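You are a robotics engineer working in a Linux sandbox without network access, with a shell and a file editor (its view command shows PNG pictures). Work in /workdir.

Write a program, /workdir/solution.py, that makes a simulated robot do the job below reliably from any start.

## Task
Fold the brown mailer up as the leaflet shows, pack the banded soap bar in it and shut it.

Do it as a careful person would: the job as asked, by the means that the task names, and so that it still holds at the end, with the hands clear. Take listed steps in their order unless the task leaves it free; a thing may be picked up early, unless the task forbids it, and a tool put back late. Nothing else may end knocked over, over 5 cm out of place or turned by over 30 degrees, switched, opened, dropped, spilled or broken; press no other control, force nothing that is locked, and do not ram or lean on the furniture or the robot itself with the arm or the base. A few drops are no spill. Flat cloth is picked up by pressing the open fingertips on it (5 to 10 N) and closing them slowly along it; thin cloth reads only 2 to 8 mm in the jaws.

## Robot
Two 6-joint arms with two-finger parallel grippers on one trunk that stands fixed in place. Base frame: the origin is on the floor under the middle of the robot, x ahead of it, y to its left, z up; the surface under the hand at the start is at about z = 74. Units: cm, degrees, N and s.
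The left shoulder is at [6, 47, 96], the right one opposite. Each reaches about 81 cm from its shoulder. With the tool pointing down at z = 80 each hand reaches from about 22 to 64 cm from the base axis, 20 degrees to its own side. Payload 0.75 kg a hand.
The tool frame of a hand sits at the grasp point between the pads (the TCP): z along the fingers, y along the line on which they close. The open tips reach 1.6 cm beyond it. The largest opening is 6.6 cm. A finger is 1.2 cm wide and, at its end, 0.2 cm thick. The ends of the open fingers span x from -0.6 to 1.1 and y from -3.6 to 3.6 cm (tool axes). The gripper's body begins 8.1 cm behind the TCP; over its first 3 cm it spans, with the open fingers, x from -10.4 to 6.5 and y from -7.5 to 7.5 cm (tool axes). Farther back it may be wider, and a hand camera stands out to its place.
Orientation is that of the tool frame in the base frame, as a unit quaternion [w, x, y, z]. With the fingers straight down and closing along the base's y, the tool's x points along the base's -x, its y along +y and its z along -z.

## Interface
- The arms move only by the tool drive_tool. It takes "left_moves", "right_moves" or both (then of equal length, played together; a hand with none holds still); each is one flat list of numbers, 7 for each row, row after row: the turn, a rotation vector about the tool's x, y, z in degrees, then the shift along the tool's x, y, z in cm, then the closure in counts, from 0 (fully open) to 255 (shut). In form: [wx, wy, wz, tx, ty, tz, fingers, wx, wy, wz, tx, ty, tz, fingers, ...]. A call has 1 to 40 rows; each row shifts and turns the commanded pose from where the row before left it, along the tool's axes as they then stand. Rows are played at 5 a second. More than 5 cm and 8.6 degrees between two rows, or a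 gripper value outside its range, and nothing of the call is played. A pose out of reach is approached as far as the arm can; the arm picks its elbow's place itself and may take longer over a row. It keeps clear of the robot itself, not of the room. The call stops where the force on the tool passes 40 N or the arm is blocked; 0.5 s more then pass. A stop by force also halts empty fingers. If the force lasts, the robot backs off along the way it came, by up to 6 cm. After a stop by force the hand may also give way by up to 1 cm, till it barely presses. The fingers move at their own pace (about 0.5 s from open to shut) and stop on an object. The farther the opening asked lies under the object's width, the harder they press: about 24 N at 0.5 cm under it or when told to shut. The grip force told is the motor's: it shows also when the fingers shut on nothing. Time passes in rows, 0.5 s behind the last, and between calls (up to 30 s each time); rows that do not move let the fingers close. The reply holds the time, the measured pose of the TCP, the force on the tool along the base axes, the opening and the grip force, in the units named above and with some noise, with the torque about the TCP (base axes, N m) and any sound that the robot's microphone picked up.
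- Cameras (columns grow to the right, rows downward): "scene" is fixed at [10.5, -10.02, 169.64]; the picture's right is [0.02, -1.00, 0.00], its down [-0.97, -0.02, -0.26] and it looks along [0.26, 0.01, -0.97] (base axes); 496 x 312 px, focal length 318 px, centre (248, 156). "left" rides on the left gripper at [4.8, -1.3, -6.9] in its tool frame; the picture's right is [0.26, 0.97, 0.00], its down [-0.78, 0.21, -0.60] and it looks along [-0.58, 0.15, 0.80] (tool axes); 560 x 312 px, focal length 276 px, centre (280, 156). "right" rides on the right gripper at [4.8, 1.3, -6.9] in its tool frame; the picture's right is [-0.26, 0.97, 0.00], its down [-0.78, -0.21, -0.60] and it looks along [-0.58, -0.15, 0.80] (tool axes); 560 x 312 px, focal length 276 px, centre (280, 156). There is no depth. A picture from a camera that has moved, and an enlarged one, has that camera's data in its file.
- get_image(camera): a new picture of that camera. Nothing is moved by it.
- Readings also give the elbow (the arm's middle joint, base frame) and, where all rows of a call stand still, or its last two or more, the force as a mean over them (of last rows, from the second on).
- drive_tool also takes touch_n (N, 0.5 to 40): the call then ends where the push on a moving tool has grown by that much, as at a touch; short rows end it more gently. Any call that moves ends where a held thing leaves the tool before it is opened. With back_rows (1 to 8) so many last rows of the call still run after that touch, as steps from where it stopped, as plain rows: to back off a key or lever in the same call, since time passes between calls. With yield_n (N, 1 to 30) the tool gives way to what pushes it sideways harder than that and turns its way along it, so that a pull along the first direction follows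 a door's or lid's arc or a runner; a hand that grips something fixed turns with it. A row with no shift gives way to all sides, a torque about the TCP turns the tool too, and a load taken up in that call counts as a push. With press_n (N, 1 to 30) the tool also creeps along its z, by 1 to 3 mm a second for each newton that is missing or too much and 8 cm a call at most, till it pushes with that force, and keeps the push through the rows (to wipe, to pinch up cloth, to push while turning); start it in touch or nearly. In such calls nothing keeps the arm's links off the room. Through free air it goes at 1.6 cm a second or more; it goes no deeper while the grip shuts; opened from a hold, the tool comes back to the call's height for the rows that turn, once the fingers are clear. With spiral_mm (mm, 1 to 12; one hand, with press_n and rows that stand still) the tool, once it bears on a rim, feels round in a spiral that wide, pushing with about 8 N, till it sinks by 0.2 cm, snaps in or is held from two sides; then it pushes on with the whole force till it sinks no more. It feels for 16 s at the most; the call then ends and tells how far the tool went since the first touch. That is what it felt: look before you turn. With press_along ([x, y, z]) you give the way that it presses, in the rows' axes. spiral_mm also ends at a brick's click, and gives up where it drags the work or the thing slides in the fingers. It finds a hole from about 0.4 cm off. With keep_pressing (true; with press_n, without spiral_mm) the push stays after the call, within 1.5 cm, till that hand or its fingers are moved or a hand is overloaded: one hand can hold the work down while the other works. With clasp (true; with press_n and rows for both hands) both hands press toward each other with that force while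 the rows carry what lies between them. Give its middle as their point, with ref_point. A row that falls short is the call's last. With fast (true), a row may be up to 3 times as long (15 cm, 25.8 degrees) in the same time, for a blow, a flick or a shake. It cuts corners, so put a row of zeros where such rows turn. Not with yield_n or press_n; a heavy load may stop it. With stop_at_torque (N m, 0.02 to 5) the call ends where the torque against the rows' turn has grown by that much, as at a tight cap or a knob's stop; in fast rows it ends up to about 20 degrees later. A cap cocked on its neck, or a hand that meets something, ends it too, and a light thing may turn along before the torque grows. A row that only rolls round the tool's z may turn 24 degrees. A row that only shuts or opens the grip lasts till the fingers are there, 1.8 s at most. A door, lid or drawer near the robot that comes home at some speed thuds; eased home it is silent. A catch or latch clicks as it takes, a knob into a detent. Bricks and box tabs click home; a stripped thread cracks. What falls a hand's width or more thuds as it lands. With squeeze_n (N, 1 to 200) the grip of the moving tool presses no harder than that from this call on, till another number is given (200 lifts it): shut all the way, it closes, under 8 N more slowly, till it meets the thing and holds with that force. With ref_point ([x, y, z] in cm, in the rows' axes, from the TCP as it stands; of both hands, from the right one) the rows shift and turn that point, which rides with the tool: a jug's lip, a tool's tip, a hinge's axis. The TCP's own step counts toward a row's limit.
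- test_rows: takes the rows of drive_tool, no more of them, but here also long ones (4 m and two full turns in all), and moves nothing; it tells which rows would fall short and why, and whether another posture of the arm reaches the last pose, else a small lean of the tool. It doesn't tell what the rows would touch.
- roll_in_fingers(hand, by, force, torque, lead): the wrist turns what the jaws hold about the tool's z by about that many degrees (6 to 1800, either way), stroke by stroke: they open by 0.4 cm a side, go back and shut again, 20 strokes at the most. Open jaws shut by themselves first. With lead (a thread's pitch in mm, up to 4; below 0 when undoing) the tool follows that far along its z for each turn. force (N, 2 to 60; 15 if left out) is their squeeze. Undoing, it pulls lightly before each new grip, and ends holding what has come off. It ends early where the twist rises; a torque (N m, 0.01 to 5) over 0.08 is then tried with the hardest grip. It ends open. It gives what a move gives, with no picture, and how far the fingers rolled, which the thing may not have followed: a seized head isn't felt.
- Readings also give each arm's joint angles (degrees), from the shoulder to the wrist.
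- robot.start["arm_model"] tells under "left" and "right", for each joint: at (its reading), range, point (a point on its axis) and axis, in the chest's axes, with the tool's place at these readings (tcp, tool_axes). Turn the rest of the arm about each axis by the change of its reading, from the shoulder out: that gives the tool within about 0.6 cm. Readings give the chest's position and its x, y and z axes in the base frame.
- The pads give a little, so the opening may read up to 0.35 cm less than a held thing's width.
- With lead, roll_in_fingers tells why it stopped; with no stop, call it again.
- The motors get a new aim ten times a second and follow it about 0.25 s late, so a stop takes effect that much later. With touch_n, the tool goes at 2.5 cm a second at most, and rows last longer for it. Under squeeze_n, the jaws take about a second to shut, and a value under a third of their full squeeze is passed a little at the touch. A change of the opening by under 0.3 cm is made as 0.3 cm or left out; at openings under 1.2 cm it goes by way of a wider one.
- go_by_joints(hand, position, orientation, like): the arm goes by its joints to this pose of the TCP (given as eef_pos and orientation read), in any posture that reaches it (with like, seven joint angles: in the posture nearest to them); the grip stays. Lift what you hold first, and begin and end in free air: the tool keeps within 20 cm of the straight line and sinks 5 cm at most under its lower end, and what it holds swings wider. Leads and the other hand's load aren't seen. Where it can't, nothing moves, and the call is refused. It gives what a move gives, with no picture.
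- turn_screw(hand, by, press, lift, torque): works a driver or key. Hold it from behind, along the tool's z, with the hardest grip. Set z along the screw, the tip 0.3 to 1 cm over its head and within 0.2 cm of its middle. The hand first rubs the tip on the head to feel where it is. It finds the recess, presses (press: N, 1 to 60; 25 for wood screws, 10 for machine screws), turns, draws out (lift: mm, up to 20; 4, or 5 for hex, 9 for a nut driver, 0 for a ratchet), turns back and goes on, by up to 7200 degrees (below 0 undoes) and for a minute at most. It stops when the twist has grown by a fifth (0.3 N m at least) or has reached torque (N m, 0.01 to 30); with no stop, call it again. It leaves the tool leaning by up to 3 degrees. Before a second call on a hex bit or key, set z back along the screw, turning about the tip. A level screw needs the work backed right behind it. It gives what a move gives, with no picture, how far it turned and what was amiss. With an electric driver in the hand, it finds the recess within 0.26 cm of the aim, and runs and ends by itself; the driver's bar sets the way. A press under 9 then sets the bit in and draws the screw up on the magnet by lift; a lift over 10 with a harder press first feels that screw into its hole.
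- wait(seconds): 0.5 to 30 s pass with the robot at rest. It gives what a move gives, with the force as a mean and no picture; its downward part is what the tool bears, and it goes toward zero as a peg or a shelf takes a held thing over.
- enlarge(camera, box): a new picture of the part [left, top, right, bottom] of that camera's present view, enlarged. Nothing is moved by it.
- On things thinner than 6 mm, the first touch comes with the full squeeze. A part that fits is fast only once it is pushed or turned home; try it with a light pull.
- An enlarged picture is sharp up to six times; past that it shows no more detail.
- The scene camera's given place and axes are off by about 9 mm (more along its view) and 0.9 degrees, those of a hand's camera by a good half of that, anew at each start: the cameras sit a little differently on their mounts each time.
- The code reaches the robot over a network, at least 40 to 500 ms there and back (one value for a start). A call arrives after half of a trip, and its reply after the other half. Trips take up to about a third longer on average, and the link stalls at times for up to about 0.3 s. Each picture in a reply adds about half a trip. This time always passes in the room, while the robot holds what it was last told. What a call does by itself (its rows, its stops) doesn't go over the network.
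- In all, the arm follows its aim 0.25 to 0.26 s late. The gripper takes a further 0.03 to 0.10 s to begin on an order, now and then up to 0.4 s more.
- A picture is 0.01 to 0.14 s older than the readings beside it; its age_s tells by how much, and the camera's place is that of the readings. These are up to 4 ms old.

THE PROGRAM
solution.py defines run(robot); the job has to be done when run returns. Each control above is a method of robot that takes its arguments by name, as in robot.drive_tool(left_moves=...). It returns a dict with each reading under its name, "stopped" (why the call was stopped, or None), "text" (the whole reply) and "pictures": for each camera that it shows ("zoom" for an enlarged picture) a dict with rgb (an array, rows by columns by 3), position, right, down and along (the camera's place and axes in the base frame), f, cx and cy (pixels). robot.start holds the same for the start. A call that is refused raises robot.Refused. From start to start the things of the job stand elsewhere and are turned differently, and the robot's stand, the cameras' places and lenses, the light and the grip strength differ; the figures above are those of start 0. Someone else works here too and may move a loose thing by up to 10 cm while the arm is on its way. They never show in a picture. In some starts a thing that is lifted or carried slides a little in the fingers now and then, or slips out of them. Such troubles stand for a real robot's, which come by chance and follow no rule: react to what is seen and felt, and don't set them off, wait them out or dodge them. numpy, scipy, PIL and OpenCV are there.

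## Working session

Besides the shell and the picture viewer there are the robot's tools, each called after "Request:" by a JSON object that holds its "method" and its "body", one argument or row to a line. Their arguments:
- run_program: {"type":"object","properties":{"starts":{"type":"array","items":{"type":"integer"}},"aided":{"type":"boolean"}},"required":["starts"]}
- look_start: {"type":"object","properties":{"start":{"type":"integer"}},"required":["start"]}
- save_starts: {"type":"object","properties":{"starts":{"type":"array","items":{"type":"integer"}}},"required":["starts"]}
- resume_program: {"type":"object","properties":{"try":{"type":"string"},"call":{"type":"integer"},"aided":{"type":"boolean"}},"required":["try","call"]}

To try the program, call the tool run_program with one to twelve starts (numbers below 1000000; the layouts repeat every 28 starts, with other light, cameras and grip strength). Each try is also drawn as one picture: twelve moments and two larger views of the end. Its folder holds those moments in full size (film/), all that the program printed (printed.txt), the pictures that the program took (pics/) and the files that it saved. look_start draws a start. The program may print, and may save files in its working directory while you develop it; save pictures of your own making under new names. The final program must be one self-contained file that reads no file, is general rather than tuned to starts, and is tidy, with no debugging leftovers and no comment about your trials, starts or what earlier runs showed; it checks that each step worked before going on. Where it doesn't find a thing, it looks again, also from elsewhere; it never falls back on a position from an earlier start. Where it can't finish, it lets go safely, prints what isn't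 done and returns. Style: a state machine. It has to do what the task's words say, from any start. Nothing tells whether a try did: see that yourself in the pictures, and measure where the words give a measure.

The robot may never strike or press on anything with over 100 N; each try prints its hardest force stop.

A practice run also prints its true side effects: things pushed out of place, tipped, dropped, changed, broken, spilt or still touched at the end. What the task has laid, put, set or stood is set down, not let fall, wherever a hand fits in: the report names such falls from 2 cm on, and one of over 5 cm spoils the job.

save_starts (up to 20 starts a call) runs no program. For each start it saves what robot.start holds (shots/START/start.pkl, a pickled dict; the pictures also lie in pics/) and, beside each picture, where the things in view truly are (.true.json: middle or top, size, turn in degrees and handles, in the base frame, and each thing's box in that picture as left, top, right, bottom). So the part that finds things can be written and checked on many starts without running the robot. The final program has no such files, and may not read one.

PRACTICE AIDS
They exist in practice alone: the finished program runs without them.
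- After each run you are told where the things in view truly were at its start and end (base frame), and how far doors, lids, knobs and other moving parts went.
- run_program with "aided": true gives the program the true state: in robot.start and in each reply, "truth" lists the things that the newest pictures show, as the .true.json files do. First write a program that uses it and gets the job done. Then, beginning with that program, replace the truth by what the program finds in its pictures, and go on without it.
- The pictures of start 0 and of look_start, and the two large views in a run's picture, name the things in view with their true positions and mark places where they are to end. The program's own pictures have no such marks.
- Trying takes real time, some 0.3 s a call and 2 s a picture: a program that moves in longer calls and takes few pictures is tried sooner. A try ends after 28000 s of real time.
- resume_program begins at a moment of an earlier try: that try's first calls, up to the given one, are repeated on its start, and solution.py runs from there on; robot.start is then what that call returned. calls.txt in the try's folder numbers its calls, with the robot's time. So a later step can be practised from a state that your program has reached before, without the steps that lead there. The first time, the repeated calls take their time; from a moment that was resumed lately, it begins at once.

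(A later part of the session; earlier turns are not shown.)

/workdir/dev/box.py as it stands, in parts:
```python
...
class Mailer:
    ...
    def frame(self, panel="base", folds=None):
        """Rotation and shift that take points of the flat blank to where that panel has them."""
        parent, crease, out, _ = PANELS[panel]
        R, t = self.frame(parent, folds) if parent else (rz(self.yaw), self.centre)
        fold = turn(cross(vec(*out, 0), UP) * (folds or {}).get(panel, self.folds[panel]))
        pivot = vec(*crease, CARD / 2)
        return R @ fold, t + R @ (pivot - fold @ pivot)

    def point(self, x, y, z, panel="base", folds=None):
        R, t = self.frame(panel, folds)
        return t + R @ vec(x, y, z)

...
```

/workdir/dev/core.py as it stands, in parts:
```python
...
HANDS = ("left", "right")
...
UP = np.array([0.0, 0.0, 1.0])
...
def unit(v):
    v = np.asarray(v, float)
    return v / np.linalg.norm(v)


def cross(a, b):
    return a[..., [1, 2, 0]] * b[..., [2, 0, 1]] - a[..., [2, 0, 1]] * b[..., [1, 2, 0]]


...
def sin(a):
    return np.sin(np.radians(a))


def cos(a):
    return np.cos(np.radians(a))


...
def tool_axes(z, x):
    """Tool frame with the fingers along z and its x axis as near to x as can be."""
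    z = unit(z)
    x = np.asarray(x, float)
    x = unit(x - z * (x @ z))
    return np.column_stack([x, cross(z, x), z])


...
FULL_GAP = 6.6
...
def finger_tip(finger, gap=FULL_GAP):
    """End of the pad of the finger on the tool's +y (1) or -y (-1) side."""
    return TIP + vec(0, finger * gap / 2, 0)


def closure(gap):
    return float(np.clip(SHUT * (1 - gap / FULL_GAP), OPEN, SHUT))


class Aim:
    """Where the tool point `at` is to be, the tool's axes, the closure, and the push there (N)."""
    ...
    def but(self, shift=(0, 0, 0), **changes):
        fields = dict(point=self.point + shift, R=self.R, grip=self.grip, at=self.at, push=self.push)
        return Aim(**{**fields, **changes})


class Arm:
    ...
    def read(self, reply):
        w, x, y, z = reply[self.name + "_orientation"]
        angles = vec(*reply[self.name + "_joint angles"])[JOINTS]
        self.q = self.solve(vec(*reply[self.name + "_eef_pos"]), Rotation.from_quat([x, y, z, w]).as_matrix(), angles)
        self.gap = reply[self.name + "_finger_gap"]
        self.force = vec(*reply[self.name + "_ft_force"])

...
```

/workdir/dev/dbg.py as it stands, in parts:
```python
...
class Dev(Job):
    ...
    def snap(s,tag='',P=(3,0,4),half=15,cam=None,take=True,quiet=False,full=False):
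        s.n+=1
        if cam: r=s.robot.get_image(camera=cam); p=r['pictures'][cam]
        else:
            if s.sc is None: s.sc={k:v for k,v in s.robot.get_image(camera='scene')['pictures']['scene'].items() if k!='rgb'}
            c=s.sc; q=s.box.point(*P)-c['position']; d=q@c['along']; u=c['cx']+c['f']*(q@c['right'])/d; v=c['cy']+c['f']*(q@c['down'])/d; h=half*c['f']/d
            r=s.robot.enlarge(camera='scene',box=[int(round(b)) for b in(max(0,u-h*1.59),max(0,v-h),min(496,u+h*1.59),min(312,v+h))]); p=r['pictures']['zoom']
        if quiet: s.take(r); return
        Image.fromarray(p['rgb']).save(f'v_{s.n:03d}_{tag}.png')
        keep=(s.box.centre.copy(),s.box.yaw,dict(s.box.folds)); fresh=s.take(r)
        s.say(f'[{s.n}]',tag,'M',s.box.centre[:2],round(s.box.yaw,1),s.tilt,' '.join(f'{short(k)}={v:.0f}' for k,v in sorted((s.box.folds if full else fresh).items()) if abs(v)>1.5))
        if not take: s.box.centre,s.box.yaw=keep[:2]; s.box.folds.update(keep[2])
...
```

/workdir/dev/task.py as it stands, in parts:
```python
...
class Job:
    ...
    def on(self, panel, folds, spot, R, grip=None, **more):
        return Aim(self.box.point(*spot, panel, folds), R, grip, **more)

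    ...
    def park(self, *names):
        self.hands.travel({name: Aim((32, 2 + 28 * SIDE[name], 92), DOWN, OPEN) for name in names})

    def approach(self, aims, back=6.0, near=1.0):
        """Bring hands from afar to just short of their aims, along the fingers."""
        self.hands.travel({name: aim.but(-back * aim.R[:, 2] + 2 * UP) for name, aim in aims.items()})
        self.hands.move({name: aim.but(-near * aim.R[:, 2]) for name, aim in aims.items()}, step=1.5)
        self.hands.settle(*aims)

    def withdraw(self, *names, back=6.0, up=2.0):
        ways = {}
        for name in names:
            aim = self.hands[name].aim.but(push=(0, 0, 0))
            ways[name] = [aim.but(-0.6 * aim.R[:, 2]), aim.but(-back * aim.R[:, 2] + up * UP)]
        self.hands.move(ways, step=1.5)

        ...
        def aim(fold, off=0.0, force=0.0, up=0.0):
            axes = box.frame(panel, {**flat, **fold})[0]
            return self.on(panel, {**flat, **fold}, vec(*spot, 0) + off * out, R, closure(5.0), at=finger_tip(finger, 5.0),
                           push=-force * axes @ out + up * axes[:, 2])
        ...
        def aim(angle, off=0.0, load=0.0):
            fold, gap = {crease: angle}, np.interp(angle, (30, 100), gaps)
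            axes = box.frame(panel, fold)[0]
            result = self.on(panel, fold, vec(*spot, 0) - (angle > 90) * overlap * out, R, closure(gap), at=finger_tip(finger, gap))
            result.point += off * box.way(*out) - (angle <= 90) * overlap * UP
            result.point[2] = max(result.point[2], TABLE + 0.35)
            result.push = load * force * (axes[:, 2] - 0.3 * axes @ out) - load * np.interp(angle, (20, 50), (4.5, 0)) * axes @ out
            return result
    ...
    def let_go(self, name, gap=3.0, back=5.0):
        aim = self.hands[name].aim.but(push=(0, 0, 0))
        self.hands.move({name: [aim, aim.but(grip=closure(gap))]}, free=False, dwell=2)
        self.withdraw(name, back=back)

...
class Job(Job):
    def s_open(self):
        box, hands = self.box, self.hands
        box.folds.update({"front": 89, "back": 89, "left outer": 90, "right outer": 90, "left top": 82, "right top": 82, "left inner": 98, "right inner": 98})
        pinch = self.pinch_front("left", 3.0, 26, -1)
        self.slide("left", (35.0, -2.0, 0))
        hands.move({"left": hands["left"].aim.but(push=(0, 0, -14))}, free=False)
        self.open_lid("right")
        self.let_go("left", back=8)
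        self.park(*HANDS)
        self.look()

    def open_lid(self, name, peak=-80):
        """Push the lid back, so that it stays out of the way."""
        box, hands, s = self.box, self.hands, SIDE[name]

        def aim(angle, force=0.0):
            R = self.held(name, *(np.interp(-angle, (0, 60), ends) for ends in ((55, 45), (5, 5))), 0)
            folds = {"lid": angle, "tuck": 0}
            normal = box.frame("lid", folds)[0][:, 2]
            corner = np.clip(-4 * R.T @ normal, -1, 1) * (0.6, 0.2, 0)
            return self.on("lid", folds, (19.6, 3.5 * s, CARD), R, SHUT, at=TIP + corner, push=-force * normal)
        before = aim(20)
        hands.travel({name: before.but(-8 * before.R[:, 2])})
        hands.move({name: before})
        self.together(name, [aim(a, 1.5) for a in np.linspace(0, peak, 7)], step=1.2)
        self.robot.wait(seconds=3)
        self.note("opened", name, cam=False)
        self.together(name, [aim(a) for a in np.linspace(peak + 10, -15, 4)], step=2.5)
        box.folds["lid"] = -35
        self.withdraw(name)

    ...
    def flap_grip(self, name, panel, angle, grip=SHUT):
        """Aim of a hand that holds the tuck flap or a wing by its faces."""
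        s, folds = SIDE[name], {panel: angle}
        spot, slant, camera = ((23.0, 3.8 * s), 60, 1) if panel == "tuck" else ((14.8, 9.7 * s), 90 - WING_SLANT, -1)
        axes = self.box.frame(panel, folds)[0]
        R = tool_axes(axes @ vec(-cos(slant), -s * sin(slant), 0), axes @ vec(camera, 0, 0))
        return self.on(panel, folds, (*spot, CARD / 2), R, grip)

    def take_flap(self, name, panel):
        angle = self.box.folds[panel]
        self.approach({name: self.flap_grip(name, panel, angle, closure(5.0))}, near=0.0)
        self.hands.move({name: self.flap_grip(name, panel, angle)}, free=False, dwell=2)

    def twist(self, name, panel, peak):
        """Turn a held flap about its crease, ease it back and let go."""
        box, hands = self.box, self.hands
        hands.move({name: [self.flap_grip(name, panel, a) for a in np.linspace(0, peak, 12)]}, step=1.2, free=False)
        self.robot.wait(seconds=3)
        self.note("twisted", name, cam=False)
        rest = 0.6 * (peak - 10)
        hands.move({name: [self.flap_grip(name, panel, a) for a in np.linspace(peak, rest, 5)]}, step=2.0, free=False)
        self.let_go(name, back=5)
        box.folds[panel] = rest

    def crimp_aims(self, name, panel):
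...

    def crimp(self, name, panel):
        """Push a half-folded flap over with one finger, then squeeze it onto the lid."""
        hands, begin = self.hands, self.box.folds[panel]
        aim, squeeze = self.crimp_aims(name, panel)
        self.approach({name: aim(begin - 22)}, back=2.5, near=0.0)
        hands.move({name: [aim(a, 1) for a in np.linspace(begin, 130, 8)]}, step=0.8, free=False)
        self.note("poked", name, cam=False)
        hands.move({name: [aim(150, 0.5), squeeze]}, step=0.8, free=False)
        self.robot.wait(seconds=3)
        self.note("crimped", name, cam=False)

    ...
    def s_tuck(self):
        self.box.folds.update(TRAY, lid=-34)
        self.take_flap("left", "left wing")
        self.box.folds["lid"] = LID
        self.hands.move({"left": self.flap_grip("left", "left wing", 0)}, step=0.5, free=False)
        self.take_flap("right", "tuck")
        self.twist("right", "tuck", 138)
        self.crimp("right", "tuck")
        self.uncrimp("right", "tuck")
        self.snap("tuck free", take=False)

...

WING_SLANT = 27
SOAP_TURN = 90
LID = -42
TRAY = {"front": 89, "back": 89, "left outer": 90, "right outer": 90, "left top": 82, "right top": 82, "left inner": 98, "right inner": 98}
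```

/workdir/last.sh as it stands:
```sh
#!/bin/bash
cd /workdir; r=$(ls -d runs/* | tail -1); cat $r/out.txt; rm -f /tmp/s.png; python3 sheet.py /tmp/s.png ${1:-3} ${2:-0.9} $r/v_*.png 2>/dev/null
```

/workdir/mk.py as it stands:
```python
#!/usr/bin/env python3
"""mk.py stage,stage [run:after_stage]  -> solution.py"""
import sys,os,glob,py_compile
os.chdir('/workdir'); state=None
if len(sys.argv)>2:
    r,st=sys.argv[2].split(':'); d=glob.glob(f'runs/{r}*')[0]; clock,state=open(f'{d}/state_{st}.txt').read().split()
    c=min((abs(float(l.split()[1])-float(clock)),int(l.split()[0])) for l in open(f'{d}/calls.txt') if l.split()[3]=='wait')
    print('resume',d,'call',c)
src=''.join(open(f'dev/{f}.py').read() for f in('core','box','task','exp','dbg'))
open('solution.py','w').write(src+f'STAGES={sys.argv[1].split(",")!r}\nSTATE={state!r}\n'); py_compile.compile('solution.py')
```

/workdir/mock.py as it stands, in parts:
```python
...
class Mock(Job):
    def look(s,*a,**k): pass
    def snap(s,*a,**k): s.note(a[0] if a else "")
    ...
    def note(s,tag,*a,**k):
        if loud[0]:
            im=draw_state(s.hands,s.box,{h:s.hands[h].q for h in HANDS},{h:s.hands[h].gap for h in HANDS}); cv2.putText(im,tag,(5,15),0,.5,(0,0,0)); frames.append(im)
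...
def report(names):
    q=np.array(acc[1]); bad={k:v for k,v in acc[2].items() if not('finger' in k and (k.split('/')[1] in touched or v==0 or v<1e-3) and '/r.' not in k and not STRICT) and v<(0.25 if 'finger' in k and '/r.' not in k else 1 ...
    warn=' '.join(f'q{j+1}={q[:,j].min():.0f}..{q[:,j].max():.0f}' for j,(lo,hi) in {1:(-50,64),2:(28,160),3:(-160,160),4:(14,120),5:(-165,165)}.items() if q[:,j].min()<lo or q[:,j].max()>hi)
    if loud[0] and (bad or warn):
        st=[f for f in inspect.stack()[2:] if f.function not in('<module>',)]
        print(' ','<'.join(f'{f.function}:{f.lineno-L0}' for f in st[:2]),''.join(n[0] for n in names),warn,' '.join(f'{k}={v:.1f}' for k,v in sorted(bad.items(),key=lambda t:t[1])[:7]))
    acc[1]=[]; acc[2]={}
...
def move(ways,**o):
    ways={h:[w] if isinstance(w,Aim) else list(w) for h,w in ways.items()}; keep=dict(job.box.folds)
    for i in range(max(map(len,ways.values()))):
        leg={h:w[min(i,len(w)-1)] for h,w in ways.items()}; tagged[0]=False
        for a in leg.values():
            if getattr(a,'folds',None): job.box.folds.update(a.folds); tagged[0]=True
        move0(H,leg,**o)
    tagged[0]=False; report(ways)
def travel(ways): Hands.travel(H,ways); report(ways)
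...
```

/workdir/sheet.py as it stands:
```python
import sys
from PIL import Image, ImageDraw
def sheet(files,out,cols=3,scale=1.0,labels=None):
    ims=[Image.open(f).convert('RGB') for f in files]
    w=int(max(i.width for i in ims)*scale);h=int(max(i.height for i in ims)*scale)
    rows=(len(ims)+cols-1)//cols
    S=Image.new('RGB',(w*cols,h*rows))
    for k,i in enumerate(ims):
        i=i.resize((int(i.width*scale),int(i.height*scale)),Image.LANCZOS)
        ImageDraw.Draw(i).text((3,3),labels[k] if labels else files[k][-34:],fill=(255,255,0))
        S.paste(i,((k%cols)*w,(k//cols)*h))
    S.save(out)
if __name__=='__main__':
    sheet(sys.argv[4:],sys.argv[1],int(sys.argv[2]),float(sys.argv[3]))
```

Request:
{"method": "resume_program", "body": {
  "try": "runs/065_start5",
  "call": 312,
  "aided": true
}}

```text
start 5: the program crashed; ended at 749 s after 17 calls; force stops 0; side effects: order box left dust is still touched; picture: runs/067_start5/film.png
truly, at the start (base frame, cm): brown mailer middle [32.4, -4.2, 74.1], turned -85.0 degrees; banded soap bar middle [46.8, -27.5, 75.5], turned 14.0 degrees; brown mailer inside top [32.8, -4.1, 74.3], turned -85.0 degrees; brown mailer left outer wall middle [31.4, 7.4, 74.1], turned to -0.0 degrees (shut 90.0, open 0.0); brown mailer left wall top middle [31.1, 10.5, 74.1], turned to -0.0 degrees (shut 90.0, open 0.0); brown mailer left back ear middle [39.2, 7.2, 74.1], turned to 0.0 degrees (shut 90.0, open 0.0); brown mailer left inner wall middle [30.8, 13.5, 74.1], turned to -0.0 degrees (shut 90.0, open 0.0); brown mailer left front ear middle [23.7, 5.9, 74.1], turned to -0.0 degrees (shut 90.0, open 0.0); guest soap middle [44.8, -37.0, 76.7], turned -93.0 degrees; brown mailer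 back wall middle [40.3, -3.5, 74.1], turned to -0.0 degrees (shut 90.0, open 0.0); guest soap middle [38.8, -37.0, 76.7], turned -88.0 degrees; brown mailer left lid wing middle [47.2, 6.8, 74.1], turned to 0.0 degrees (shut 90.0, open 0.0); brown mailer front wall middle [24.5, -4.8, 74.1], turned to 0.0 degrees (shut 90.0, open 0.0); guest soap middle [32.8, -37.0, 76.7], turned -92.0 degrees; brown mailer lid middle [48.0, -2.8, 74.1], turned to -0.0 degrees (shut 90.0, open 0.0); brown mailer right inner wall middle [33.9, -21.8, 74.1], turned to -0.0 degrees (shut 90.0, open 0.0)
truly, at the end (base frame, cm): brown mailer middle [34.9, -1.8, 74.2], turned -90.0 degrees; banded soap bar middle [35.1, -1.8, 75.8], turned 90.0 degrees; brown mailer inside top [35.3, -1.8, 74.3], turned -90.0 degrees; brown mailer left lid wing middle [43.5, 7.9, 83.3], turned to 0.7 degrees (shut 90.0, open 0.0); brown mailer left back ear middle [37.8, 6.7, 76.8], turned to 89.4 degrees (shut 90.0, open 0.0); brown mailer right lid wing middle [43.7, -11.5, 83.3], turned to -1.4 degrees (shut 90.0, open 0.0); brown mailer left wall top middle [34.8, 6.7, 79.7], turned to 79.5 degrees (shut 90.0, open 0.0); brown mailer tuck flap middle [45.7, -1.8, 88.8], turned to 77.3 degrees (shut 90.0, open 0.0); brown mailer lid middle [43.6, -1.8, 83.3], turned to -43.2 degrees (shut 90.0, open 0.0); brown mailer left outer wall middle [34.8, 7.0, 76.9], turned to 89.6 degrees (shut 90.0, open 0.0); brown mailer left inner wall middle [34.8, 6.3, 77.1], turned to 99.6 degrees (shut 90.0, open 0.0); brown mailer back wall middle [40.1, -1.8, 76.9], turned to 89.3 degrees (shut 90.0, open 0.0); brown mailer left front ear middle [31.9, 6.6, 76.8], turned to 89.4 degrees (shut 90.0, open 0.0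); brown mailer right wall top middle [35.0, -10.4, 79.7], turned to 81.0 degrees (shut 90.0, open 0.0); brown mailer right inner wall middle [35.0, -10.0, 77.1], turned to 98.1 degrees (shut 90.0, open 0.0); brown mailer right outer wall middle [35.0, -10.7, 76.9], turned to 89.5 degrees (shut 90.0, open 0.0)
truly, parts that move: brown mailer left outer wall turns from 90 (shut) to 0 (open) degrees: -0 at the start, -0 to 89.6 on the way, 89.6 at the end; brown mailer left wall top turns from 90 (shut) to 0 (open) degrees: -0 at the start, -0 to 79.5 on the way, 79.5 at the end; brown mailer left back ear turns from 90 (shut) to 0 (open) degrees: 0 at the start, 0 to 89.4 on the way, 89.4 at the end; brown mailer left inner wall turns from 90 (shut) to 0 (open) degrees: -0 at the start, -0 to 99.6 on the way, 99.6 at the end; brown mailer left front ear turns from 90 (shut) to 0 (open) degrees: -0 at the start, -0 to 89.4 on the way, 89.4 at the end; brown mailer back wall turns from 90 (shut) to 0 (open) degrees: -0 at the start, -0 to 89.3 on the way, 89.3 at the end; brown mailer left lid wing turns from 90 (shut) to 0 (open) degrees: 0 at the start, 0 to 0.8 on the way, 0.7 at the end; brown mailer front wall turns from 90 (shut) to 0 (open) degrees: 0 at the start, 0 to 89.4 on the way, 89.4 at the end
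Traceback (most recent call last):
  File "solution.py", line 1058, in run
    getattr(job,'s_'+name)(); job.save(name)
    ~~~~~~~~~~~~~~~~~~~~~~^^
  File "solution.py", line 945, in s_tuck
    self.crimp("right", "tuck")
    ~~~~~~~~~~^^^^^^^^^^^^^^^^^
  File "solution.py", line 925, in crimp
    self.approach({name: aim(begin - 22)}, back=2.5, near=0.0)
    ~~~~~~~~~~~~~^^^^^^^^^^^^^^^^^^^^^^^^^^^^^^^^^^^^^^^^^^^^^
  File "solution.py", line 463, in approach
    self.hands.travel({name: aim.but(-back * aim.R[:, 2] + 2 * UP) for name, aim in aims.items()})
    ~~~~~~~~~~~~~~~~~^^^^^^^^^^^^^^^^^^^^^^^^^^^^^^^^^^^^^^^^^^^^^^^^^^^^^^^^^^^^^^^^^^^^^^^^^^^^^
  File "solution.py", line 334, in travel
    legs[name] = (q[name], arm.readings_for(b.tcp, b.R), a.grip, b)
                           ~~~~~~~~~~~~~~~~^^^^^^^^^^^^
  File "solution.py", line 207, in readings_for
    raise Trouble(f"the {self.name} hand does not reach {np.round(p, 1)}")
<run_path>.Trouble: the right hand does not reach [50.5 -7.  92.5]
```

```bash
cd /workdir; ./last.sh 4 0.7 | sed 's/Li=[0-9]* //; s/Lo=90 //; s/Lt=[0-9]* //; s/Ri=[0-9]* //; s/Ro=90 //; s/Rt=[0-9]* //'
```

```text
   twisted r miss [ 0.05 -0.27  0.09] F [ 0. -1.  1.] gap 0.2
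[40] twisted M [35.1 -1.9] 1.0 (0, 74.2) back=89 front=89 lid=-42 Rw=-4 tuck=136
```

View /tmp/s.png

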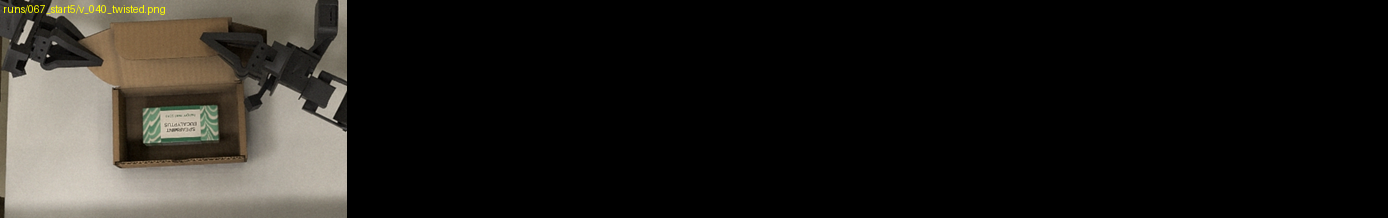

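```bash
cd /workdir; sed -i 's/(35.0, -2.0, 0)/(32.5, -2.0, 0)/' dev/task.py
python3 - <<'E'
s=open('/workdir/dev/task.py').read()
s=s.replace('''        self.box.folds.update(TRAY, lid=-34)
        self.take_flap("left", "left wing")
        self.box.folds["lid"] = LID
        self.hands.move({"left": self.flap_grip("left", "left wing", 0)}, step=0.5, free=False)
''','''        self.box.folds.update(TRAY, lid=LID)
        self.take_flap("left", "left wing")
''').replace('box.folds["lid"] = -35','box.folds["lid"] = LID')
open('/workdir/dev/task.py','w').write(s)
s=open('/workdir/dev/dbg.py').read()
s=s.replace("if abs(v)>1.5))","if abs(v)>1.5 and not(s.box.folds['right outer']>85 and s.box.folds['left outer']>85 and k.split()[-1] in('outer','top','inner','ear') and abs(v-90)<12)))")
open('/workdir/dev/dbg.py','w').write(s)
E
sed -i 's/2:(28,160)/2:(38,160)/' mock.py
./mock.py drag,front,back,press,earsl,earsr,sidel,sider,open,soap,tuck,wingr,wingl open; ./mk.py open,soap,tuck,wingr,wingl 063:sider
```

```text
open
  open_lid:424<s_open:407 r  r.finger+1/tuck=0.1 r.finger-1/tuck=0.2
  together:97<open_lid:425 rl  r.finger-1/tuck=0.2 r.finger+1/tuck=0.2
  together:97<open_lid:428 rl  r.finger-1/tuck=0.2 r.finger+1/tuck=0.2
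  withdraw:58<let_go:178 l  l.finger-1/left top=0.2 l.finger-1/left inner=0.2
soap
tuck
  twist:484<s_tuck:528 r  r.finger-1/lid=0.1 r.rail/right wing=1.1
  twist:488<s_tuck:528 r  r.finger-1/lid=0.1 r.rail/right wing=1.1
  crimp:512<s_tuck:529 r  r.finger+1/lid=0.1
  crimp:514<s_tuck:529 r  r.finger+1/right wing=0.2
  uncrimp:520<s_tuck:530 r  r.finger+1/lid=0.0
wingr
  approach:50<crimp:511 r  r.rail/soap=0.3
  crimp:512<s_wingr:537 r  r.finger-1/lid=0.1 r.rail/soap=0.9
wingl
  crimp:512<s_wingl:541 l  l.finger+1/lid=0.1
  uncrimp:520<s_wingl:542 r  r.finger-1/lid=0.0
  uncrimp:520<s_wingl:543 l  l.finger+1/lid=0.0
rows 1932
resume runs/063_start5 call (0.0, 270)
```

Request:
{"method": "resume_program", "body": {
  "try": "runs/063_start5",
  "call": 270,
  "aided": true
}}

```text
start 5: the program ran to its end; ended at 887 s after 123 calls; force stops 0; side effects: none; picture: runs/068_start5/film.png
truly, at the start (base frame, cm): brown mailer middle [32.4, -4.2, 74.1], turned -85.0 degrees; banded soap bar middle [46.8, -27.5, 75.5], turned 14.0 degrees; brown mailer inside top [32.8, -4.1, 74.3], turned -85.0 degrees; brown mailer left outer wall middle [31.4, 7.4, 74.1], turned to -0.0 degrees (shut 90.0, open 0.0); brown mailer left wall top middle [31.1, 10.5, 74.1], turned to -0.0 degrees (shut 90.0, open 0.0); brown mailer left back ear middle [39.2, 7.2, 74.1], turned to 0.0 degrees (shut 90.0, open 0.0); brown mailer left inner wall middle [30.8, 13.5, 74.1], turned to -0.0 degrees (shut 90.0, open 0.0); brown mailer left front ear middle [23.7, 5.9, 74.1], turned to -0.0 degrees (shut 90.0, open 0.0); guest soap middle [44.8, -37.0, 76.7], turned -93.0 degrees; brown mailer back wall middle [40.3, -3.5, 74.1], turned to -0.0 degrees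 (shut 90.0, open 0.0); guest soap middle [38.8, -37.0, 76.7], turned -88.0 degrees; brown mailer left lid wing middle [47.2, 6.8, 74.1], turned to 0.0 degrees (shut 90.0, open 0.0); brown mailer front wall middle [24.5, -4.8, 74.1], turned to 0.0 degrees (shut 90.0, open 0.0); guest soap middle [32.8, -37.0, 76.7], turned -92.0 degrees; brown mailer lid middle [48.0, -2.8, 74.1], turned to -0.0 degrees (shut 90.0, open 0.0); brown mailer right inner wall middle [33.9, -21.8, 74.1], turned to -0.0 degrees (shut 90.0, open 0.0)
truly, at the end (base frame, cm): brown mailer middle [28.6, -6.3, 74.1], turned -105.0 degrees; banded soap bar middle [28.1, -6.1, 75.8], turned 72.0 degrees; brown mailer inside top [29.0, -6.4, 74.3], turned -105.0 degrees; brown mailer right lid wing middle [32.7, -15.5, 85.0], turned to 85.8 degrees (shut 90.0, open 0.0); brown mailer tuck flap middle [37.0, -8.6, 89.3], turned to 88.3 degrees (shut 90.0, open 0.0); brown mailer right wall top middle [26.4, -14.6, 79.7], turned to 81.0 degrees (shut 90.0, open 0.0); guest soap middle [32.8, -37.0, 76.7], turned -92.0 degrees; brown mailer lid middle [36.3, -8.4, 83.8], turned to -33.8 degrees (shut 90.0, open 0.0); guest soap middle [26.8, -37.0, 76.7], turned -87.0 degrees; brown mailer right outer wall middle [26.4, -14.9, 76.9], turned to 89.6 degrees (shut 90.0, open 0.0); guest soap middle [38.8, -37.0, 76.7], turned -88.0 degrees; brown mailer right inner wall middle [26.5, -14.2, 77.1], turned to 98.1 degrees (shut 90.0, open 0.0); guest soap middle [44.8, -37.0, 76.7], turned -93.0 degrees; brown mailer back wall middle [33.6, -7.7, 76.9], turned to 90.1 degrees (shut 90.0, open 0.0); brown mailer front wall middle [23.6, -5.0, 76.9], turned to 89.6 degrees (shut 90.0, open 0.0); brown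 mailer left lid wing middle [37.4, 0.6, 84.7], turned to 50.0 degrees (shut 90.0, open 0.0)
truly, parts that move: brown mailer left outer wall turns from 90 (shut) to 0 (open) degrees: -0 at the start, -0 to 89.6 on the way, 89.6 at the end; brown mailer left wall top turns from 90 (shut) to 0 (open) degrees: -0 at the start, -0 to 79.5 on the way, 79.5 at the end; brown mailer left back ear turns from 90 (shut) to 0 (open) degrees: 0 at the start, 0 to 0 on the way, 0 at the end; brown mailer left inner wall turns from 90 (shut) to 0 (open) degrees: -0 at the start, -0 to 99.7 on the way, 99.7 at the end; brown mailer left front ear turns from 90 (shut) to 0 (open) degrees: -0 at the start, -0 to -0 on the way, -0 at the end; brown mailer back wall turns from 90 (shut) to 0 (open) degrees: -0 at the start, -0 to 90.1 on the way, 90.1 at the end; brown mailer left lid wing turns from 90 (shut) to 0 (open) degrees: 0 at the start, 0 to 90.5 on the way, 50 at the end; brown mailer front wall turns from 90 (shut) to 0 (open) degrees: 0 at the start, 0 to 89.8 on the way, 89.6 at the end
```

```bash
cd /workdir; r=$(ls -d runs/* | tail -1); cat $r/out.txt; python3 sheet.py /tmp/s.png 4 0.7 $r/v_04*.png $r/v_05*.png
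```

```text
   opened r miss [-0.18  0.67  0.25] F [2. 6. 1.] gap 0.0
[33] opened M [32.6 -1.5] 2.0 (0, 74.1) back=86 front=90 lid=-74
[34] look M [32.6 -1.6] 1.0 (0, 74.1) lid=-43
soap [ 46.8 -27.5  75.5] 14.0
   around r miss [-0.15  0.09  0.09] F [-1.  1. -1.] gap 6.58
[35] around M [32.6 -1.6] 1.0 (0, 74.1) back=89 lid=-43
   lifted r miss [-0.01 -0.15 -0.08] F [ 6.  2. -2.] gap 5.04
[36] lifted M [32.6 -1.6] 1.0 (0, 74.1) lid=-43
   over r miss [0.03 0.08 0.02] F [-4. -8. -3.] gap 5.04
[37] over M [32.6 -1.6] 1.0 (0, 74.1) back=89 front=90 lid=-43
   down r miss [ 0.06 -0.18  0.07] F [ -8. -14.   1.] gap 5.04
[38] down M [32.6 -1.5] 1.0 (0, 74.1) back=89 front=90 lid=-43
[39] look M [32.6 -1.5] 1.0 (0, 74.1) lid=-43
   twisted r miss [ 0.02 -0.31  0.09] F [-1. -1. -2.] gap 0.2
[40] twisted M [32.6 -1.5] 1.0 (0, 74.2) back=90 front=90 lid=-42 Rw=-4 tuck=136
   poked r miss [-0.93 -0.2  -0.88] F [-0. -1. -1.] gap 2.91
[41] poked M [32.3 -1.4] 0.0 (0, 74.2) back=90 front=90 lid=-44 tuck=142
   crimped r miss [-0.31  0.13  0.62] F [-3. -0.  3.] gap 0.67
[42] crimped M [32.  -1.2] -1.0 (0, 74.2) back=89 front=90 Lw=2 lid=-44 tuck=172
[43] tuck free M [32.3 -1.1] -1.0 (0, 74.2) back=89 front=90 Lw=2 lid=-44 tuck=101
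   twisted r miss [-0.13  0.09  0.33] F [-0. -1. -0.] gap 0.2
[44] twisted M [32.5 -1.1] -1.0 (0, 74.2) back=90 front=90 Lw=2 lid=-43 Rw=83 tuck=101
   poked r miss [-0.07  0.39  0.33] F [-1. -3. -2.] gap 3.08
[45] poked M [32.5 -0.9] -1.0 (0, 74.2) back=90 front=90 Lw=3 lid=-44 Rw=127 tuck=101
   crimped r miss [ 0.17 -0.37 -0.11] F [-2. -2. -2.] gap 1.23
[46] crimped M [32.9 -0.8] 0.0 (0, 74.2) back=90 front=90 Lw=2 lid=-44 Rw=161 tuck=101
   twisted l miss [0.26 0.24 0.09] F [-6. 11. -2.] gap 0.2
[47] twisted M [33.  -1.2] 2.0 (1, 74.3) back=90 front=90 Lw=84 lid=-44 Rw=163 tuck=101
   poked l miss [-0.3  -0.55  0.28] F [-7.  5.  2.] gap 3.11
[48] poked M [33.  -4.4] 3.0 (0, 74.2) back=90 front=90 Lw=90 lid=-40 Rw=167 tuck=95
   crimped l miss [-0.02  0.18 -0.08] F [-3.  3.  2.] gap 1.2
[49] crimped M [33.2 -5.3] -1.0 (0, 74.2) back=90 front=90 Lw=70 lid=-41 Rw=166 tuck=89
[50] look M [28.6 -6.3] -15.0 (0, 74.1) back=90 front=90 Lw=50 lid=-34 Rw=86 tuck=88
```

View /tmp/s.png

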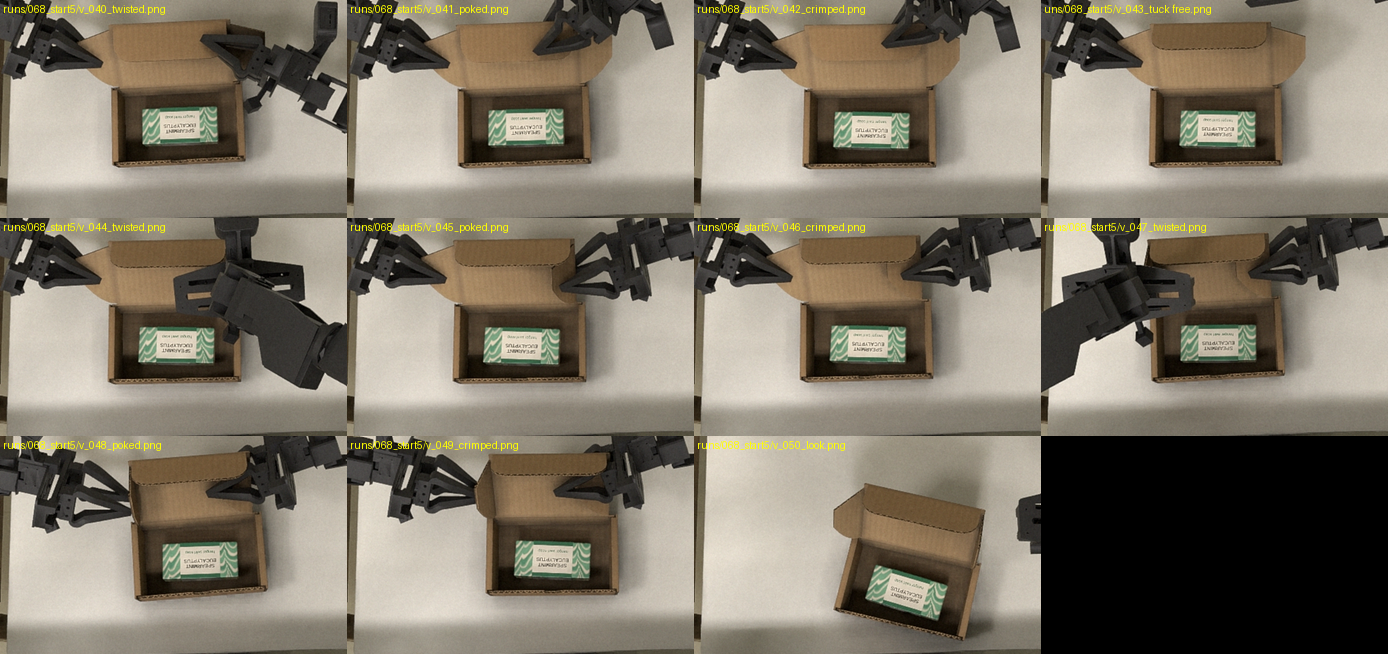

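```bash
cd /workdir; python3 - <<'E'
s=open('/workdir/dev/task.py').read()
s=s.replace('''        self.let_go(name, back=5)
        box.folds[panel] = rest
''','''        box.folds[panel] = rest
''')
a=s.index('    def crimp(self'); b=s.index('WING_SLANT = 27')
s=s[:a]+'''    def crimp(self, flaps):
        """Push half-folded flaps over with one finger each, squeeze them onto the lid and let them spring back."""
        hands, begin = self.hands, min(self.box.folds[panel] for panel in flaps.values())
        aims = {name: self.crimp_aims(name, panel) for name, panel in flaps.items()}

        def way(angles, load=0.0):
            return {name: [aim(a, load) for a in angles] for name, (aim, _) in aims.items()}
        self.approach({name: aim(begin - 22) for name, (aim, _) in aims.items()}, back=2.5, near=0.0)
        hands.move(way(np.linspace(begin, 90, 4), 0.8), step=0.8, free=False)
        self.note("poked90", *flaps, cam=False)
        hands.move(way(np.linspace(100, 130, 4), 0.9), step=0.8, free=False)
        self.note("poked", *flaps, cam=False)
        hands.move({name: [aim(150, 0.4), squeeze] for name, (aim, squeeze) in aims.items()}, step=0.8, free=False)
        self.robot.wait(seconds=3)
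        self.note("crimped", *flaps, cam=False)
        hands.move(way(np.linspace(150, 85, 5)), step=1.2, free=False)
        self.box.folds.update(dict.fromkeys(flaps.values(), 98))
        self.withdraw(*flaps, back=4)

    def s_tuck(self):
        self.box.folds.update(TRAY, lid=LID)
        self.take_flap("left", "left wing")
        self.take_flap("right", "tuck")
        self.twist("right", "tuck", 138)
        self.let_go("right", back=5)
        self.crimp({"right": "tuck"})
        self.snap("tuck free", take=False)

    def s_twist(self):
        self.hands.travel({"right": Aim(self.box.point(6, -22, 16), self.hands["right"].aim.R)})
        self.take_flap("right", "right wing")
        for name in HANDS:
            self.twist(name, f"{name} wing", 85)

    def s_wings(self):
        for name in HANDS:
            self.let_go(name, back=5)
        self.snap("free", take=False)
        self.crimp({name: f"{name} wing" for name in HANDS})
        self.park(*HANDS)
        self.look()


'''+s[b:]
open('/workdir/dev/task.py','w').write(s)
E
./mock.py drag,front,back,press,earsl,earsr,sidel,sider,open,soap,tuck,twist,wings twist; ./mk.py twist,wings 068:tuck
```

```text
twist
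wings
  approach:50<crimp:513 lr  r.rail/soap=0.3
  crimp:514<s_wings:544 lr  r.rail/soap=0.9
  crimp:516<s_wings:544 lr  l.finger-1/left wing=0.0 r.finger-1/lid=0.1 l.finger+1/lid=0.1 l.finger+1/left wing=0.2
  crimp:518<s_wings:544 lr  l.finger-1/left wing=0.1 l.finger+1/left wing=0.1
  crimp:521<s_wings:544 lr  l.finger+1/lid=0.0 r.finger-1/lid=0.0 l.finger+1/left wing=0.1
rows 1900
resume runs/068_start5 call (0.0, 353)
```

Request:
{"method": "resume_program", "body": {
  "try": "runs/068_start5",
  "call": 353,
  "aided": true
}}

```text
start 5: the program ran to its end; ended at 873 s after 34 calls; force stops 0; side effects: none; picture: runs/069_start5/film.png
truly, at the start (base frame, cm): brown mailer middle [32.4, -4.2, 74.1], turned -85.0 degrees; banded soap bar middle [46.8, -27.5, 75.5], turned 14.0 degrees; brown mailer inside top [32.8, -4.1, 74.3], turned -85.0 degrees; brown mailer left outer wall middle [31.4, 7.4, 74.1], turned to -0.0 degrees (shut 90.0, open 0.0); brown mailer left wall top middle [31.1, 10.5, 74.1], turned to -0.0 degrees (shut 90.0, open 0.0); brown mailer left back ear middle [39.2, 7.2, 74.1], turned to 0.0 degrees (shut 90.0, open 0.0); brown mailer left inner wall middle [30.8, 13.5, 74.1], turned to -0.0 degrees (shut 90.0, open 0.0); brown mailer left front ear middle [23.7, 5.9, 74.1], turned to -0.0 degrees (shut 90.0, open 0.0); guest soap middle [44.8, -37.0, 76.7], turned -93.0 degrees; brown mailer back wall middle [40.3, -3.5, 74.1], turned to -0.0 degrees (shut 90.0, open 0.0); guest soap middle [38.8, -37.0, 76.7], turned -88.0 degrees; brown mailer left lid wing middle [47.2, 6.8, 74.1], turned to 0.0 degrees (shut 90.0, open 0.0); brown mailer front wall middle [24.5, -4.8, 74.1], turned to 0.0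 degrees (shut 90.0, open 0.0); guest soap middle [32.8, -37.0, 76.7], turned -92.0 degrees; brown mailer lid middle [48.0, -2.8, 74.1], turned to -0.0 degrees (shut 90.0, open 0.0); brown mailer right inner wall middle [33.9, -21.8, 74.1], turned to -0.0 degrees (shut 90.0, open 0.0)
truly, at the end (base frame, cm): brown mailer middle [33.3, -3.2, 74.1], turned -90.0 degrees; banded soap bar middle [33.0, -3.2, 75.8], turned 88.0 degrees; brown mailer inside top [33.7, -3.2, 74.3], turned -90.0 degrees; brown mailer right lid wing middle [40.6, -11.0, 84.7], turned to 87.1 degrees (shut 90.0, open 0.0); brown mailer right wall top middle [33.3, -11.7, 79.7], turned to 81.0 degrees (shut 90.0, open 0.0); guest soap middle [32.8, -37.0, 76.7], turned -92.0 degrees; guest soap middle [26.8, -37.0, 76.7], turned -87.0 degrees; guest soap middle [38.8, -37.0, 76.7], turned -88.0 degrees; brown mailer right outer wall middle [33.3, -12.1, 76.9], turned to 89.5 degrees (shut 90.0, open 0.0); brown mailer right inner wall middle [33.3, -11.4, 77.1], turned to 98.1 degrees (shut 90.0, open 0.0); guest soap middle [44.8, -37.0, 76.7], turned -93.0 degrees; brown mailer tuck flap middle [43.3, -3.2, 88.2], turned to 101.1 degrees (shut 90.0, open 0.0); brown mailer lid middle [42.0, -3.2, 83.3], turned to -42.6 degrees (shut 90.0, open 0.0); brown mailer left lid wing middle [40.6, 4.5, 84.7], turned to 89.8 degrees (shut 90.0, open 0.0); brown mailer left wall top middle [33.3, 5.3, 79.7], turned to 79.5 degrees (shut 90.0, open 0.0); brown mailer front wall middle [28.2, -3.2, 76.9], turned to 89.6 degrees (shut 90.0, open 0.0)
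truly, parts that move: brown mailer left outer wall turns from 90 (shut) to 0 (open) degrees: -0 at the start, -0 to 89.6 on the way, 89.6 at the end; brown mailer left wall top turns from 90 (shut) to 0 (open) degrees: -0 at the start, -0 to 79.5 on the way, 79.5 at the end; brown mailer left back ear turns from 90 (shut) to 0 (open) degrees: 0 at the start, 0 to 0 on the way, 0 at the end; brown mailer left inner wall turns from 90 (shut) to 0 (open) degrees: -0 at the start, -0 to 99.7 on the way, 99.7 at the end; brown mailer left front ear turns from 90 (shut) to 0 (open) degrees: -0 at the start, -0 to -0 on the way, -0 at the end; brown mailer back wall turns from 90 (shut) to 0 (open) degrees: -0 at the start, -0 to 89.7 on the way, 89.4 at the end; brown mailer left lid wing turns from 90 (shut) to 0 (open) degrees: 0 at the start, 0 to 153.9 on the way, 89.8 at the end; brown mailer front wall turns from 90 (shut) to 0 (open) degrees: 0 at the start, 0 to 89.8 on the way, 89.6 at the end
```

```bash
cd /workdir; ./last.sh 4 0.7
```

```text
   twisted l miss [ 0.08 -0.01  0.1 ] F [ 1. -2.  0.] gap 0.2
[44] twisted M [32.5 -1.3] 0.0 (1, 74.3) back=89 front=90 Lw=84 lid=-44 tuck=101
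   twisted r miss [0.03 0.11 0.35] F [3. 5. 1.] gap 0.2
[45] twisted M [32.5 -1. ] 0.0 (1, 74.3) back=90 front=90 Lw=46 lid=-44 Rw=83 tuck=101
[46] free M [32.4 -1.4] 0.0 (0, 74.1) back=90 front=90 Lw=45 lid=-43 Rw=44 tuck=101
   poked90 l miss [ 0.15 -0.16 -0.2 ] F [-4.  4. -3.] gap 4.98
   poked90 r miss [-0.12  0.32  0.07] F [-5. -5.  1.] gap 5.1
[47] poked90 M [32.6 -1.4] 0.0 (2, 74.4) back=90 front=90 Lw=95 lid=-38 Rw=99 tuck=101
   poked l miss [-0.05 -0.49  0.09] F [-6.  4. -0.] gap 3.08
   poked r miss [-0.35  0.77  0.15] F [-3. -2. -0.] gap 3.11
[48] poked M [32.6 -2.4] -1.0 (0, 74.2) back=90 front=90 Lw=122 lid=-40 Rw=143 tuck=101
   crimped l miss [ 0.14  0.18 -0.3 ] F [ 1. -0. -2.] gap 1.12
   crimped r miss [-0.04 -0.03 -0.22] F [ 4.  2. -3.] gap 1.26
[49] crimped M [32.8 -2.8] -2.0 (1, 74.3) back=90 front=90 Lw=154 lid=-43 Rw=169 tuck=101
[50] look M [33.3 -3.2] 0.0 (0, 74.1) front=90 Lw=90 lid=-43 Rw=87 tuck=101
```

View /tmp/s.png

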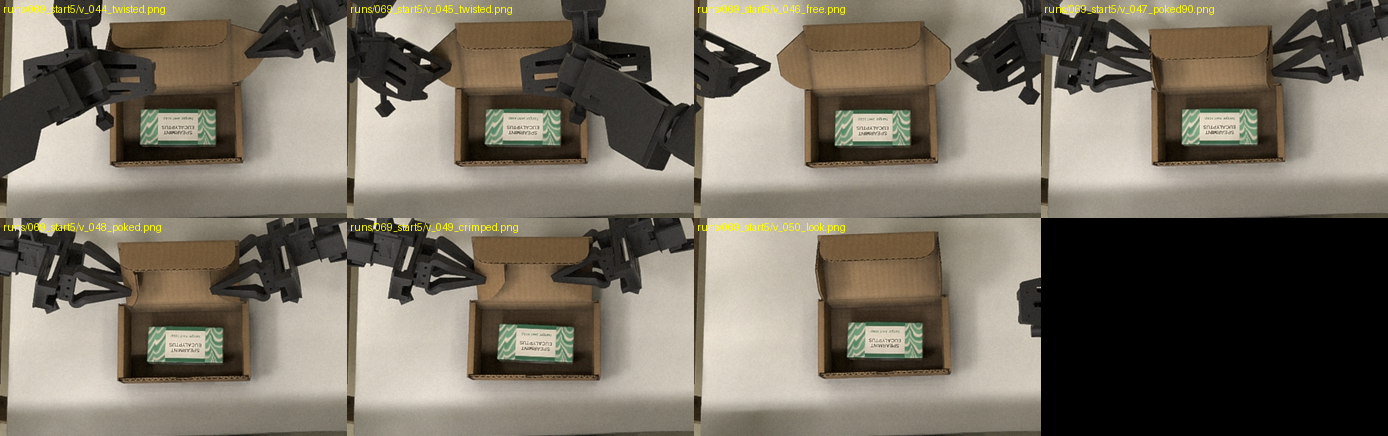

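```bash
cd /workdir; python3 - <<'E'
s=open('/workdir/dev/task.py').read()
s=s.replace('''WING_SLANT = 27''','''    def s_shut(self):
        box, hands, name = self.box, self.hands, "right"
        box.folds.update({**TRAY, "lid": LID, "tuck": 101, "left wing": 90, "right wing": 90})

        def aim(lid, back, tuck=None, tilt=0.0, force=0.0):
            folds = {"lid": lid, "tuck": tuck or 101}
            rear = box.point(20.7 - back * (lid > 0), -1.5, 0, "lid", folds) - back * (lid <= 0) * UP
            across, gap = box.way(cos(tilt), 0, sin(tilt)), FULL_GAP
            if tuck:
                across = rear - box.point(23.5, -1.5, 0, "tuck", folds)
                gap = np.linalg.norm(across)
            across, sideways = unit(across), box.way(0, 1, 0)
            slant = np.interp(lid, (-45, 30), (32, 20))
            R = tool_axes(cos(slant) * cross(sideways, across) + sin(slant) * sideways, -sideways)
            result = self.on("lid", folds, (0, 0, 0), R, closure(gap), at=finger_tip(int(np.sign(R[:, 1] @ across)), gap) - (0.5, 0, 0))
            return result.but(point=rear, push=force * box.frame("lid", folds)[0][:, 2])
        first = aim(LID, 2.5).but(box.way(1.2, 0, 0))
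        hands.travel({name: [first.but(box.way(0, -14, 7)), first.but(box.way(0, -2, 6.5))]})
        hands.move({name: first}, step=1.5)
        hands.move({name: [aim(a, 2.5, force=0.5) for a in np.linspace(LID, 0, 4)]}, step=1.2, free=False)
        self.note("upright", name, cam=False)
        hands.move({name: [aim(a, 2.5 + a / 35, tilt=a / 5, force=1.5) for a in np.linspace(10, 52, 5)]}, step=1.0, free=False)
        self.note("52", name, cam=False)
        hands.move({name: [aim(54, 4, 103, force=2), aim(56, 4, 114, force=2)]}, step=0.5, free=False, dwell=3)
        self.note("tucked", name, cam=False)
        hands.move({name: [aim(a, 4, 114, force=2) for a in (62, 67, 72)]}, step=0.5, free=False)
        self.note("72", name, cam=False)
        hands.move({name: [aim(73, 4, tilt=5, force=3), aim(80, 3.5, tilt=0, force=4), aim(90, 3, tilt=-5, force=5)]}, step=0.5, free=False)
        self.note("90", name, cam=False)
        hands.move({name: aim(90, 3, tilt=-5, force=16)}, step=0.5, free=False)
        self.robot.wait(seconds=3)
        self.note("pressed", name, cam=False)
        self.withdraw(name)
        self.park(*HANDS)
        self.look()
        self.robot.wait(seconds=20)
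        self.snap("end", cam="right", full=True)


WING_SLANT = 27''')
open('/workdir/dev/task.py','w').write(s)
E
./mock.py drag,front,back,press,earsl,earsr,sidel,sider,open,soap,tuck,twist,wings,shut shut; ./mk.py shut 069:wings
```

```text
shut
rows 1993
resume runs/069_start5 call (0.0, 387)
```

Request:
{"method": "resume_program", "body": {
  "try": "runs/069_start5",
  "call": 387,
  "aided": true
}}

```text
start 5: the program ran to its end; ended at 933 s after 21 calls; force stops 0; side effects: none; picture: runs/070_start5/film.png
truly, at the start (base frame, cm): brown mailer middle [32.4, -4.2, 74.1], turned -85.0 degrees; banded soap bar middle [46.8, -27.5, 75.5], turned 14.0 degrees; brown mailer inside top [32.8, -4.1, 74.3], turned -85.0 degrees; brown mailer left outer wall middle [31.4, 7.4, 74.1], turned to -0.0 degrees (shut 90.0, open 0.0); brown mailer left wall top middle [31.1, 10.5, 74.1], turned to -0.0 degrees (shut 90.0, open 0.0); brown mailer left back ear middle [39.2, 7.2, 74.1], turned to 0.0 degrees (shut 90.0, open 0.0); brown mailer left inner wall middle [30.8, 13.5, 74.1], turned to -0.0 degrees (shut 90.0, open 0.0); brown mailer left front ear middle [23.7, 5.9, 74.1], turned to -0.0 degrees (shut 90.0, open 0.0); guest soap middle [44.8, -37.0, 76.7], turned -93.0 degrees; brown mailer back wall middle [40.3, -3.5, 74.1], turned to -0.0 degrees (shut 90.0, open 0.0); guest soap middle [38.8, -37.0, 76.7], turned -88.0 degrees; brown mailer left lid wing middle [47.2, 6.8, 74.1], turned to 0.0 degrees (shut 90.0, open 0.0); brown mailer front wall middle [24.5, -4.8, 74.1], turned to 0.0 degrees (shut 90.0, open 0.0); guest soap middle [32.8, -37.0, 76.7], turned -92.0 degrees; brown mailer lid middle [48.0, -2.8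, 74.1], turned to -0.0 degrees (shut 90.0, open 0.0); brown mailer right inner wall middle [33.9, -21.8, 74.1], turned to -0.0 degrees (shut 90.0, open 0.0)
truly, at the end (base frame, cm): brown mailer middle [23.6, -1.7, 74.1], turned -96.0 degrees; banded soap bar middle [23.2, -1.6, 75.8], turned 82.0 degrees; brown mailer inside top [24.0, -1.7, 74.3], turned -96.0 degrees; brown mailer right lid wing middle [28.0, -10.1, 85.1], turned to 85.4 degrees (shut 90.0, open 0.0); guest soap middle [32.8, -37.0, 76.7], turned -92.0 degrees; guest soap middle [26.8, -37.0, 76.7], turned -87.0 degrees; guest soap middle [38.8, -37.0, 76.7], turned -88.0 degrees; brown mailer right wall top middle [22.7, -10.2, 79.7], turned to 81.0 degrees (shut 90.0, open 0.0); guest soap middle [44.8, -37.0, 76.7], turned -93.0 degrees; brown mailer tuck flap middle [30.2, -2.4, 89.3], turned to 101.4 degrees (shut 90.0, open 0.0); brown mailer right outer wall middle [22.7, -10.5, 76.9], turned to 89.6 degrees (shut 90.0, open 0.0); brown mailer right inner wall middle [22.7, -9.8, 77.1], turned to 98.1 degrees (shut 90.0, open 0.0); brown mailer lid middle [30.6, -2.4, 84.2], turned to -24.3 degrees (shut 90.0, open 0.0); brown mailer left lid wing middle [29.6, 5.4, 85.1], turned to 89.7 degrees (shut 90.0, open 0.0); brown mailer left wall top middle [24.4, 6.8, 79.7], turned to 79.4 degrees (shut 90.0, open 0.0); brown mailer back wall middle [28.6, -2.2, 76.9], turned to 90.9 degrees (shut 90.0, open 0.0)
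truly, parts that move: brown mailer left outer wall turns from 90 (shut) to 0 (open) degrees: -0 at the start, -0 to 89.6 on the way, 89.6 at the end; brown mailer left wall top turns from 90 (shut) to 0 (open) degrees: -0 at the start, -0 to 79.5 on the way, 79.4 at the end; brown mailer left back ear turns from 90 (shut) to 0 (open) degrees: 0 at the start, 0 to 0 on the way, 0 at the end; brown mailer left inner wall turns from 90 (shut) to 0 (open) degrees: -0 at the start, -0 to 99.7 on the way, 99.7 at the end; brown mailer left front ear turns from 90 (shut) to 0 (open) degrees: -0 at the start, -0 to -0 on the way, -0 at the end; brown mailer back wall turns from 90 (shut) to 0 (open) degrees: -0 at the start, -0 to 91.4 on the way, 90.9 at the end; brown mailer left lid wing turns from 90 (shut) to 0 (open) degrees: 0 at the start, 0 to 153.9 on the way, 89.7 at the end; brown mailer front wall turns from 90 (shut) to 0 (open) degrees: 0 at the start, 0 to 90.1 on the way, 90.1 at the end
```

```bash
cd /workdir; ./last.sh 4 0.7
```

```text
   upright r miss [-0.06 -0.11 -0.5 ] F [ 4.  3. -4.] gap 6.41
[51] upright M [29.7 -2.7] -3.0 (0, 74.2) back=90 front=90 Lw=90 lid=-25 Rw=87 tuck=101
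   52 r miss [ 0.17 -0.24 -0.12] F [4. 4. 0.] gap 6.41
[52] 52 M [23.6 -1.6] -6.0 (0, 74.1) back=91 front=90 Lw=90 lid=-32 Rw=87 tuck=101
   tucked r miss [-0.21  0.05 -0.13] F [0. 2. 0.] gap 4.09
[53] tucked M [23.6 -1.5] -5.0 (0, 74.1) back=91 front=90 Lw=90 lid=-28 Rw=86 tuck=101
   72 r miss [-0.26  0.65  0.76] F [0. 8. 9.] gap 4.2
[54] 72 M [23.9 -1.6] -4.0 (2, 74.3) back=90 front=90 Lw=90 lid=-2 Rw=86 tuck=122
   90 r miss [ 1.17 -0.33  0.41] F [4. 0. 7.] gap 6.61
[55] 90 M [23.3 -1.6] -5.0 (0, 74.2) back=91 front=90 Lw=90 lid=-34 Rw=86 tuck=119
   pressed r miss [ 1.3  -0.74  0.31] F [ 9.  6. 13.] gap 6.61
[56] pressed M [23.4 -1.6] -5.0 (1, 74.3) back=91 front=90 Lw=90 lid=-35 Rw=86 tuck=121
[57] look M [23.6 -1.7] -6.0 (0, 74.1) Lw=90 lid=-24 Rw=85 tuck=101
[58] end M [23.6 -1.7] -6.0 (0, 74.1) back=91 front=89 Lw=90 lid=-24 Rw=85 tuck=101
```

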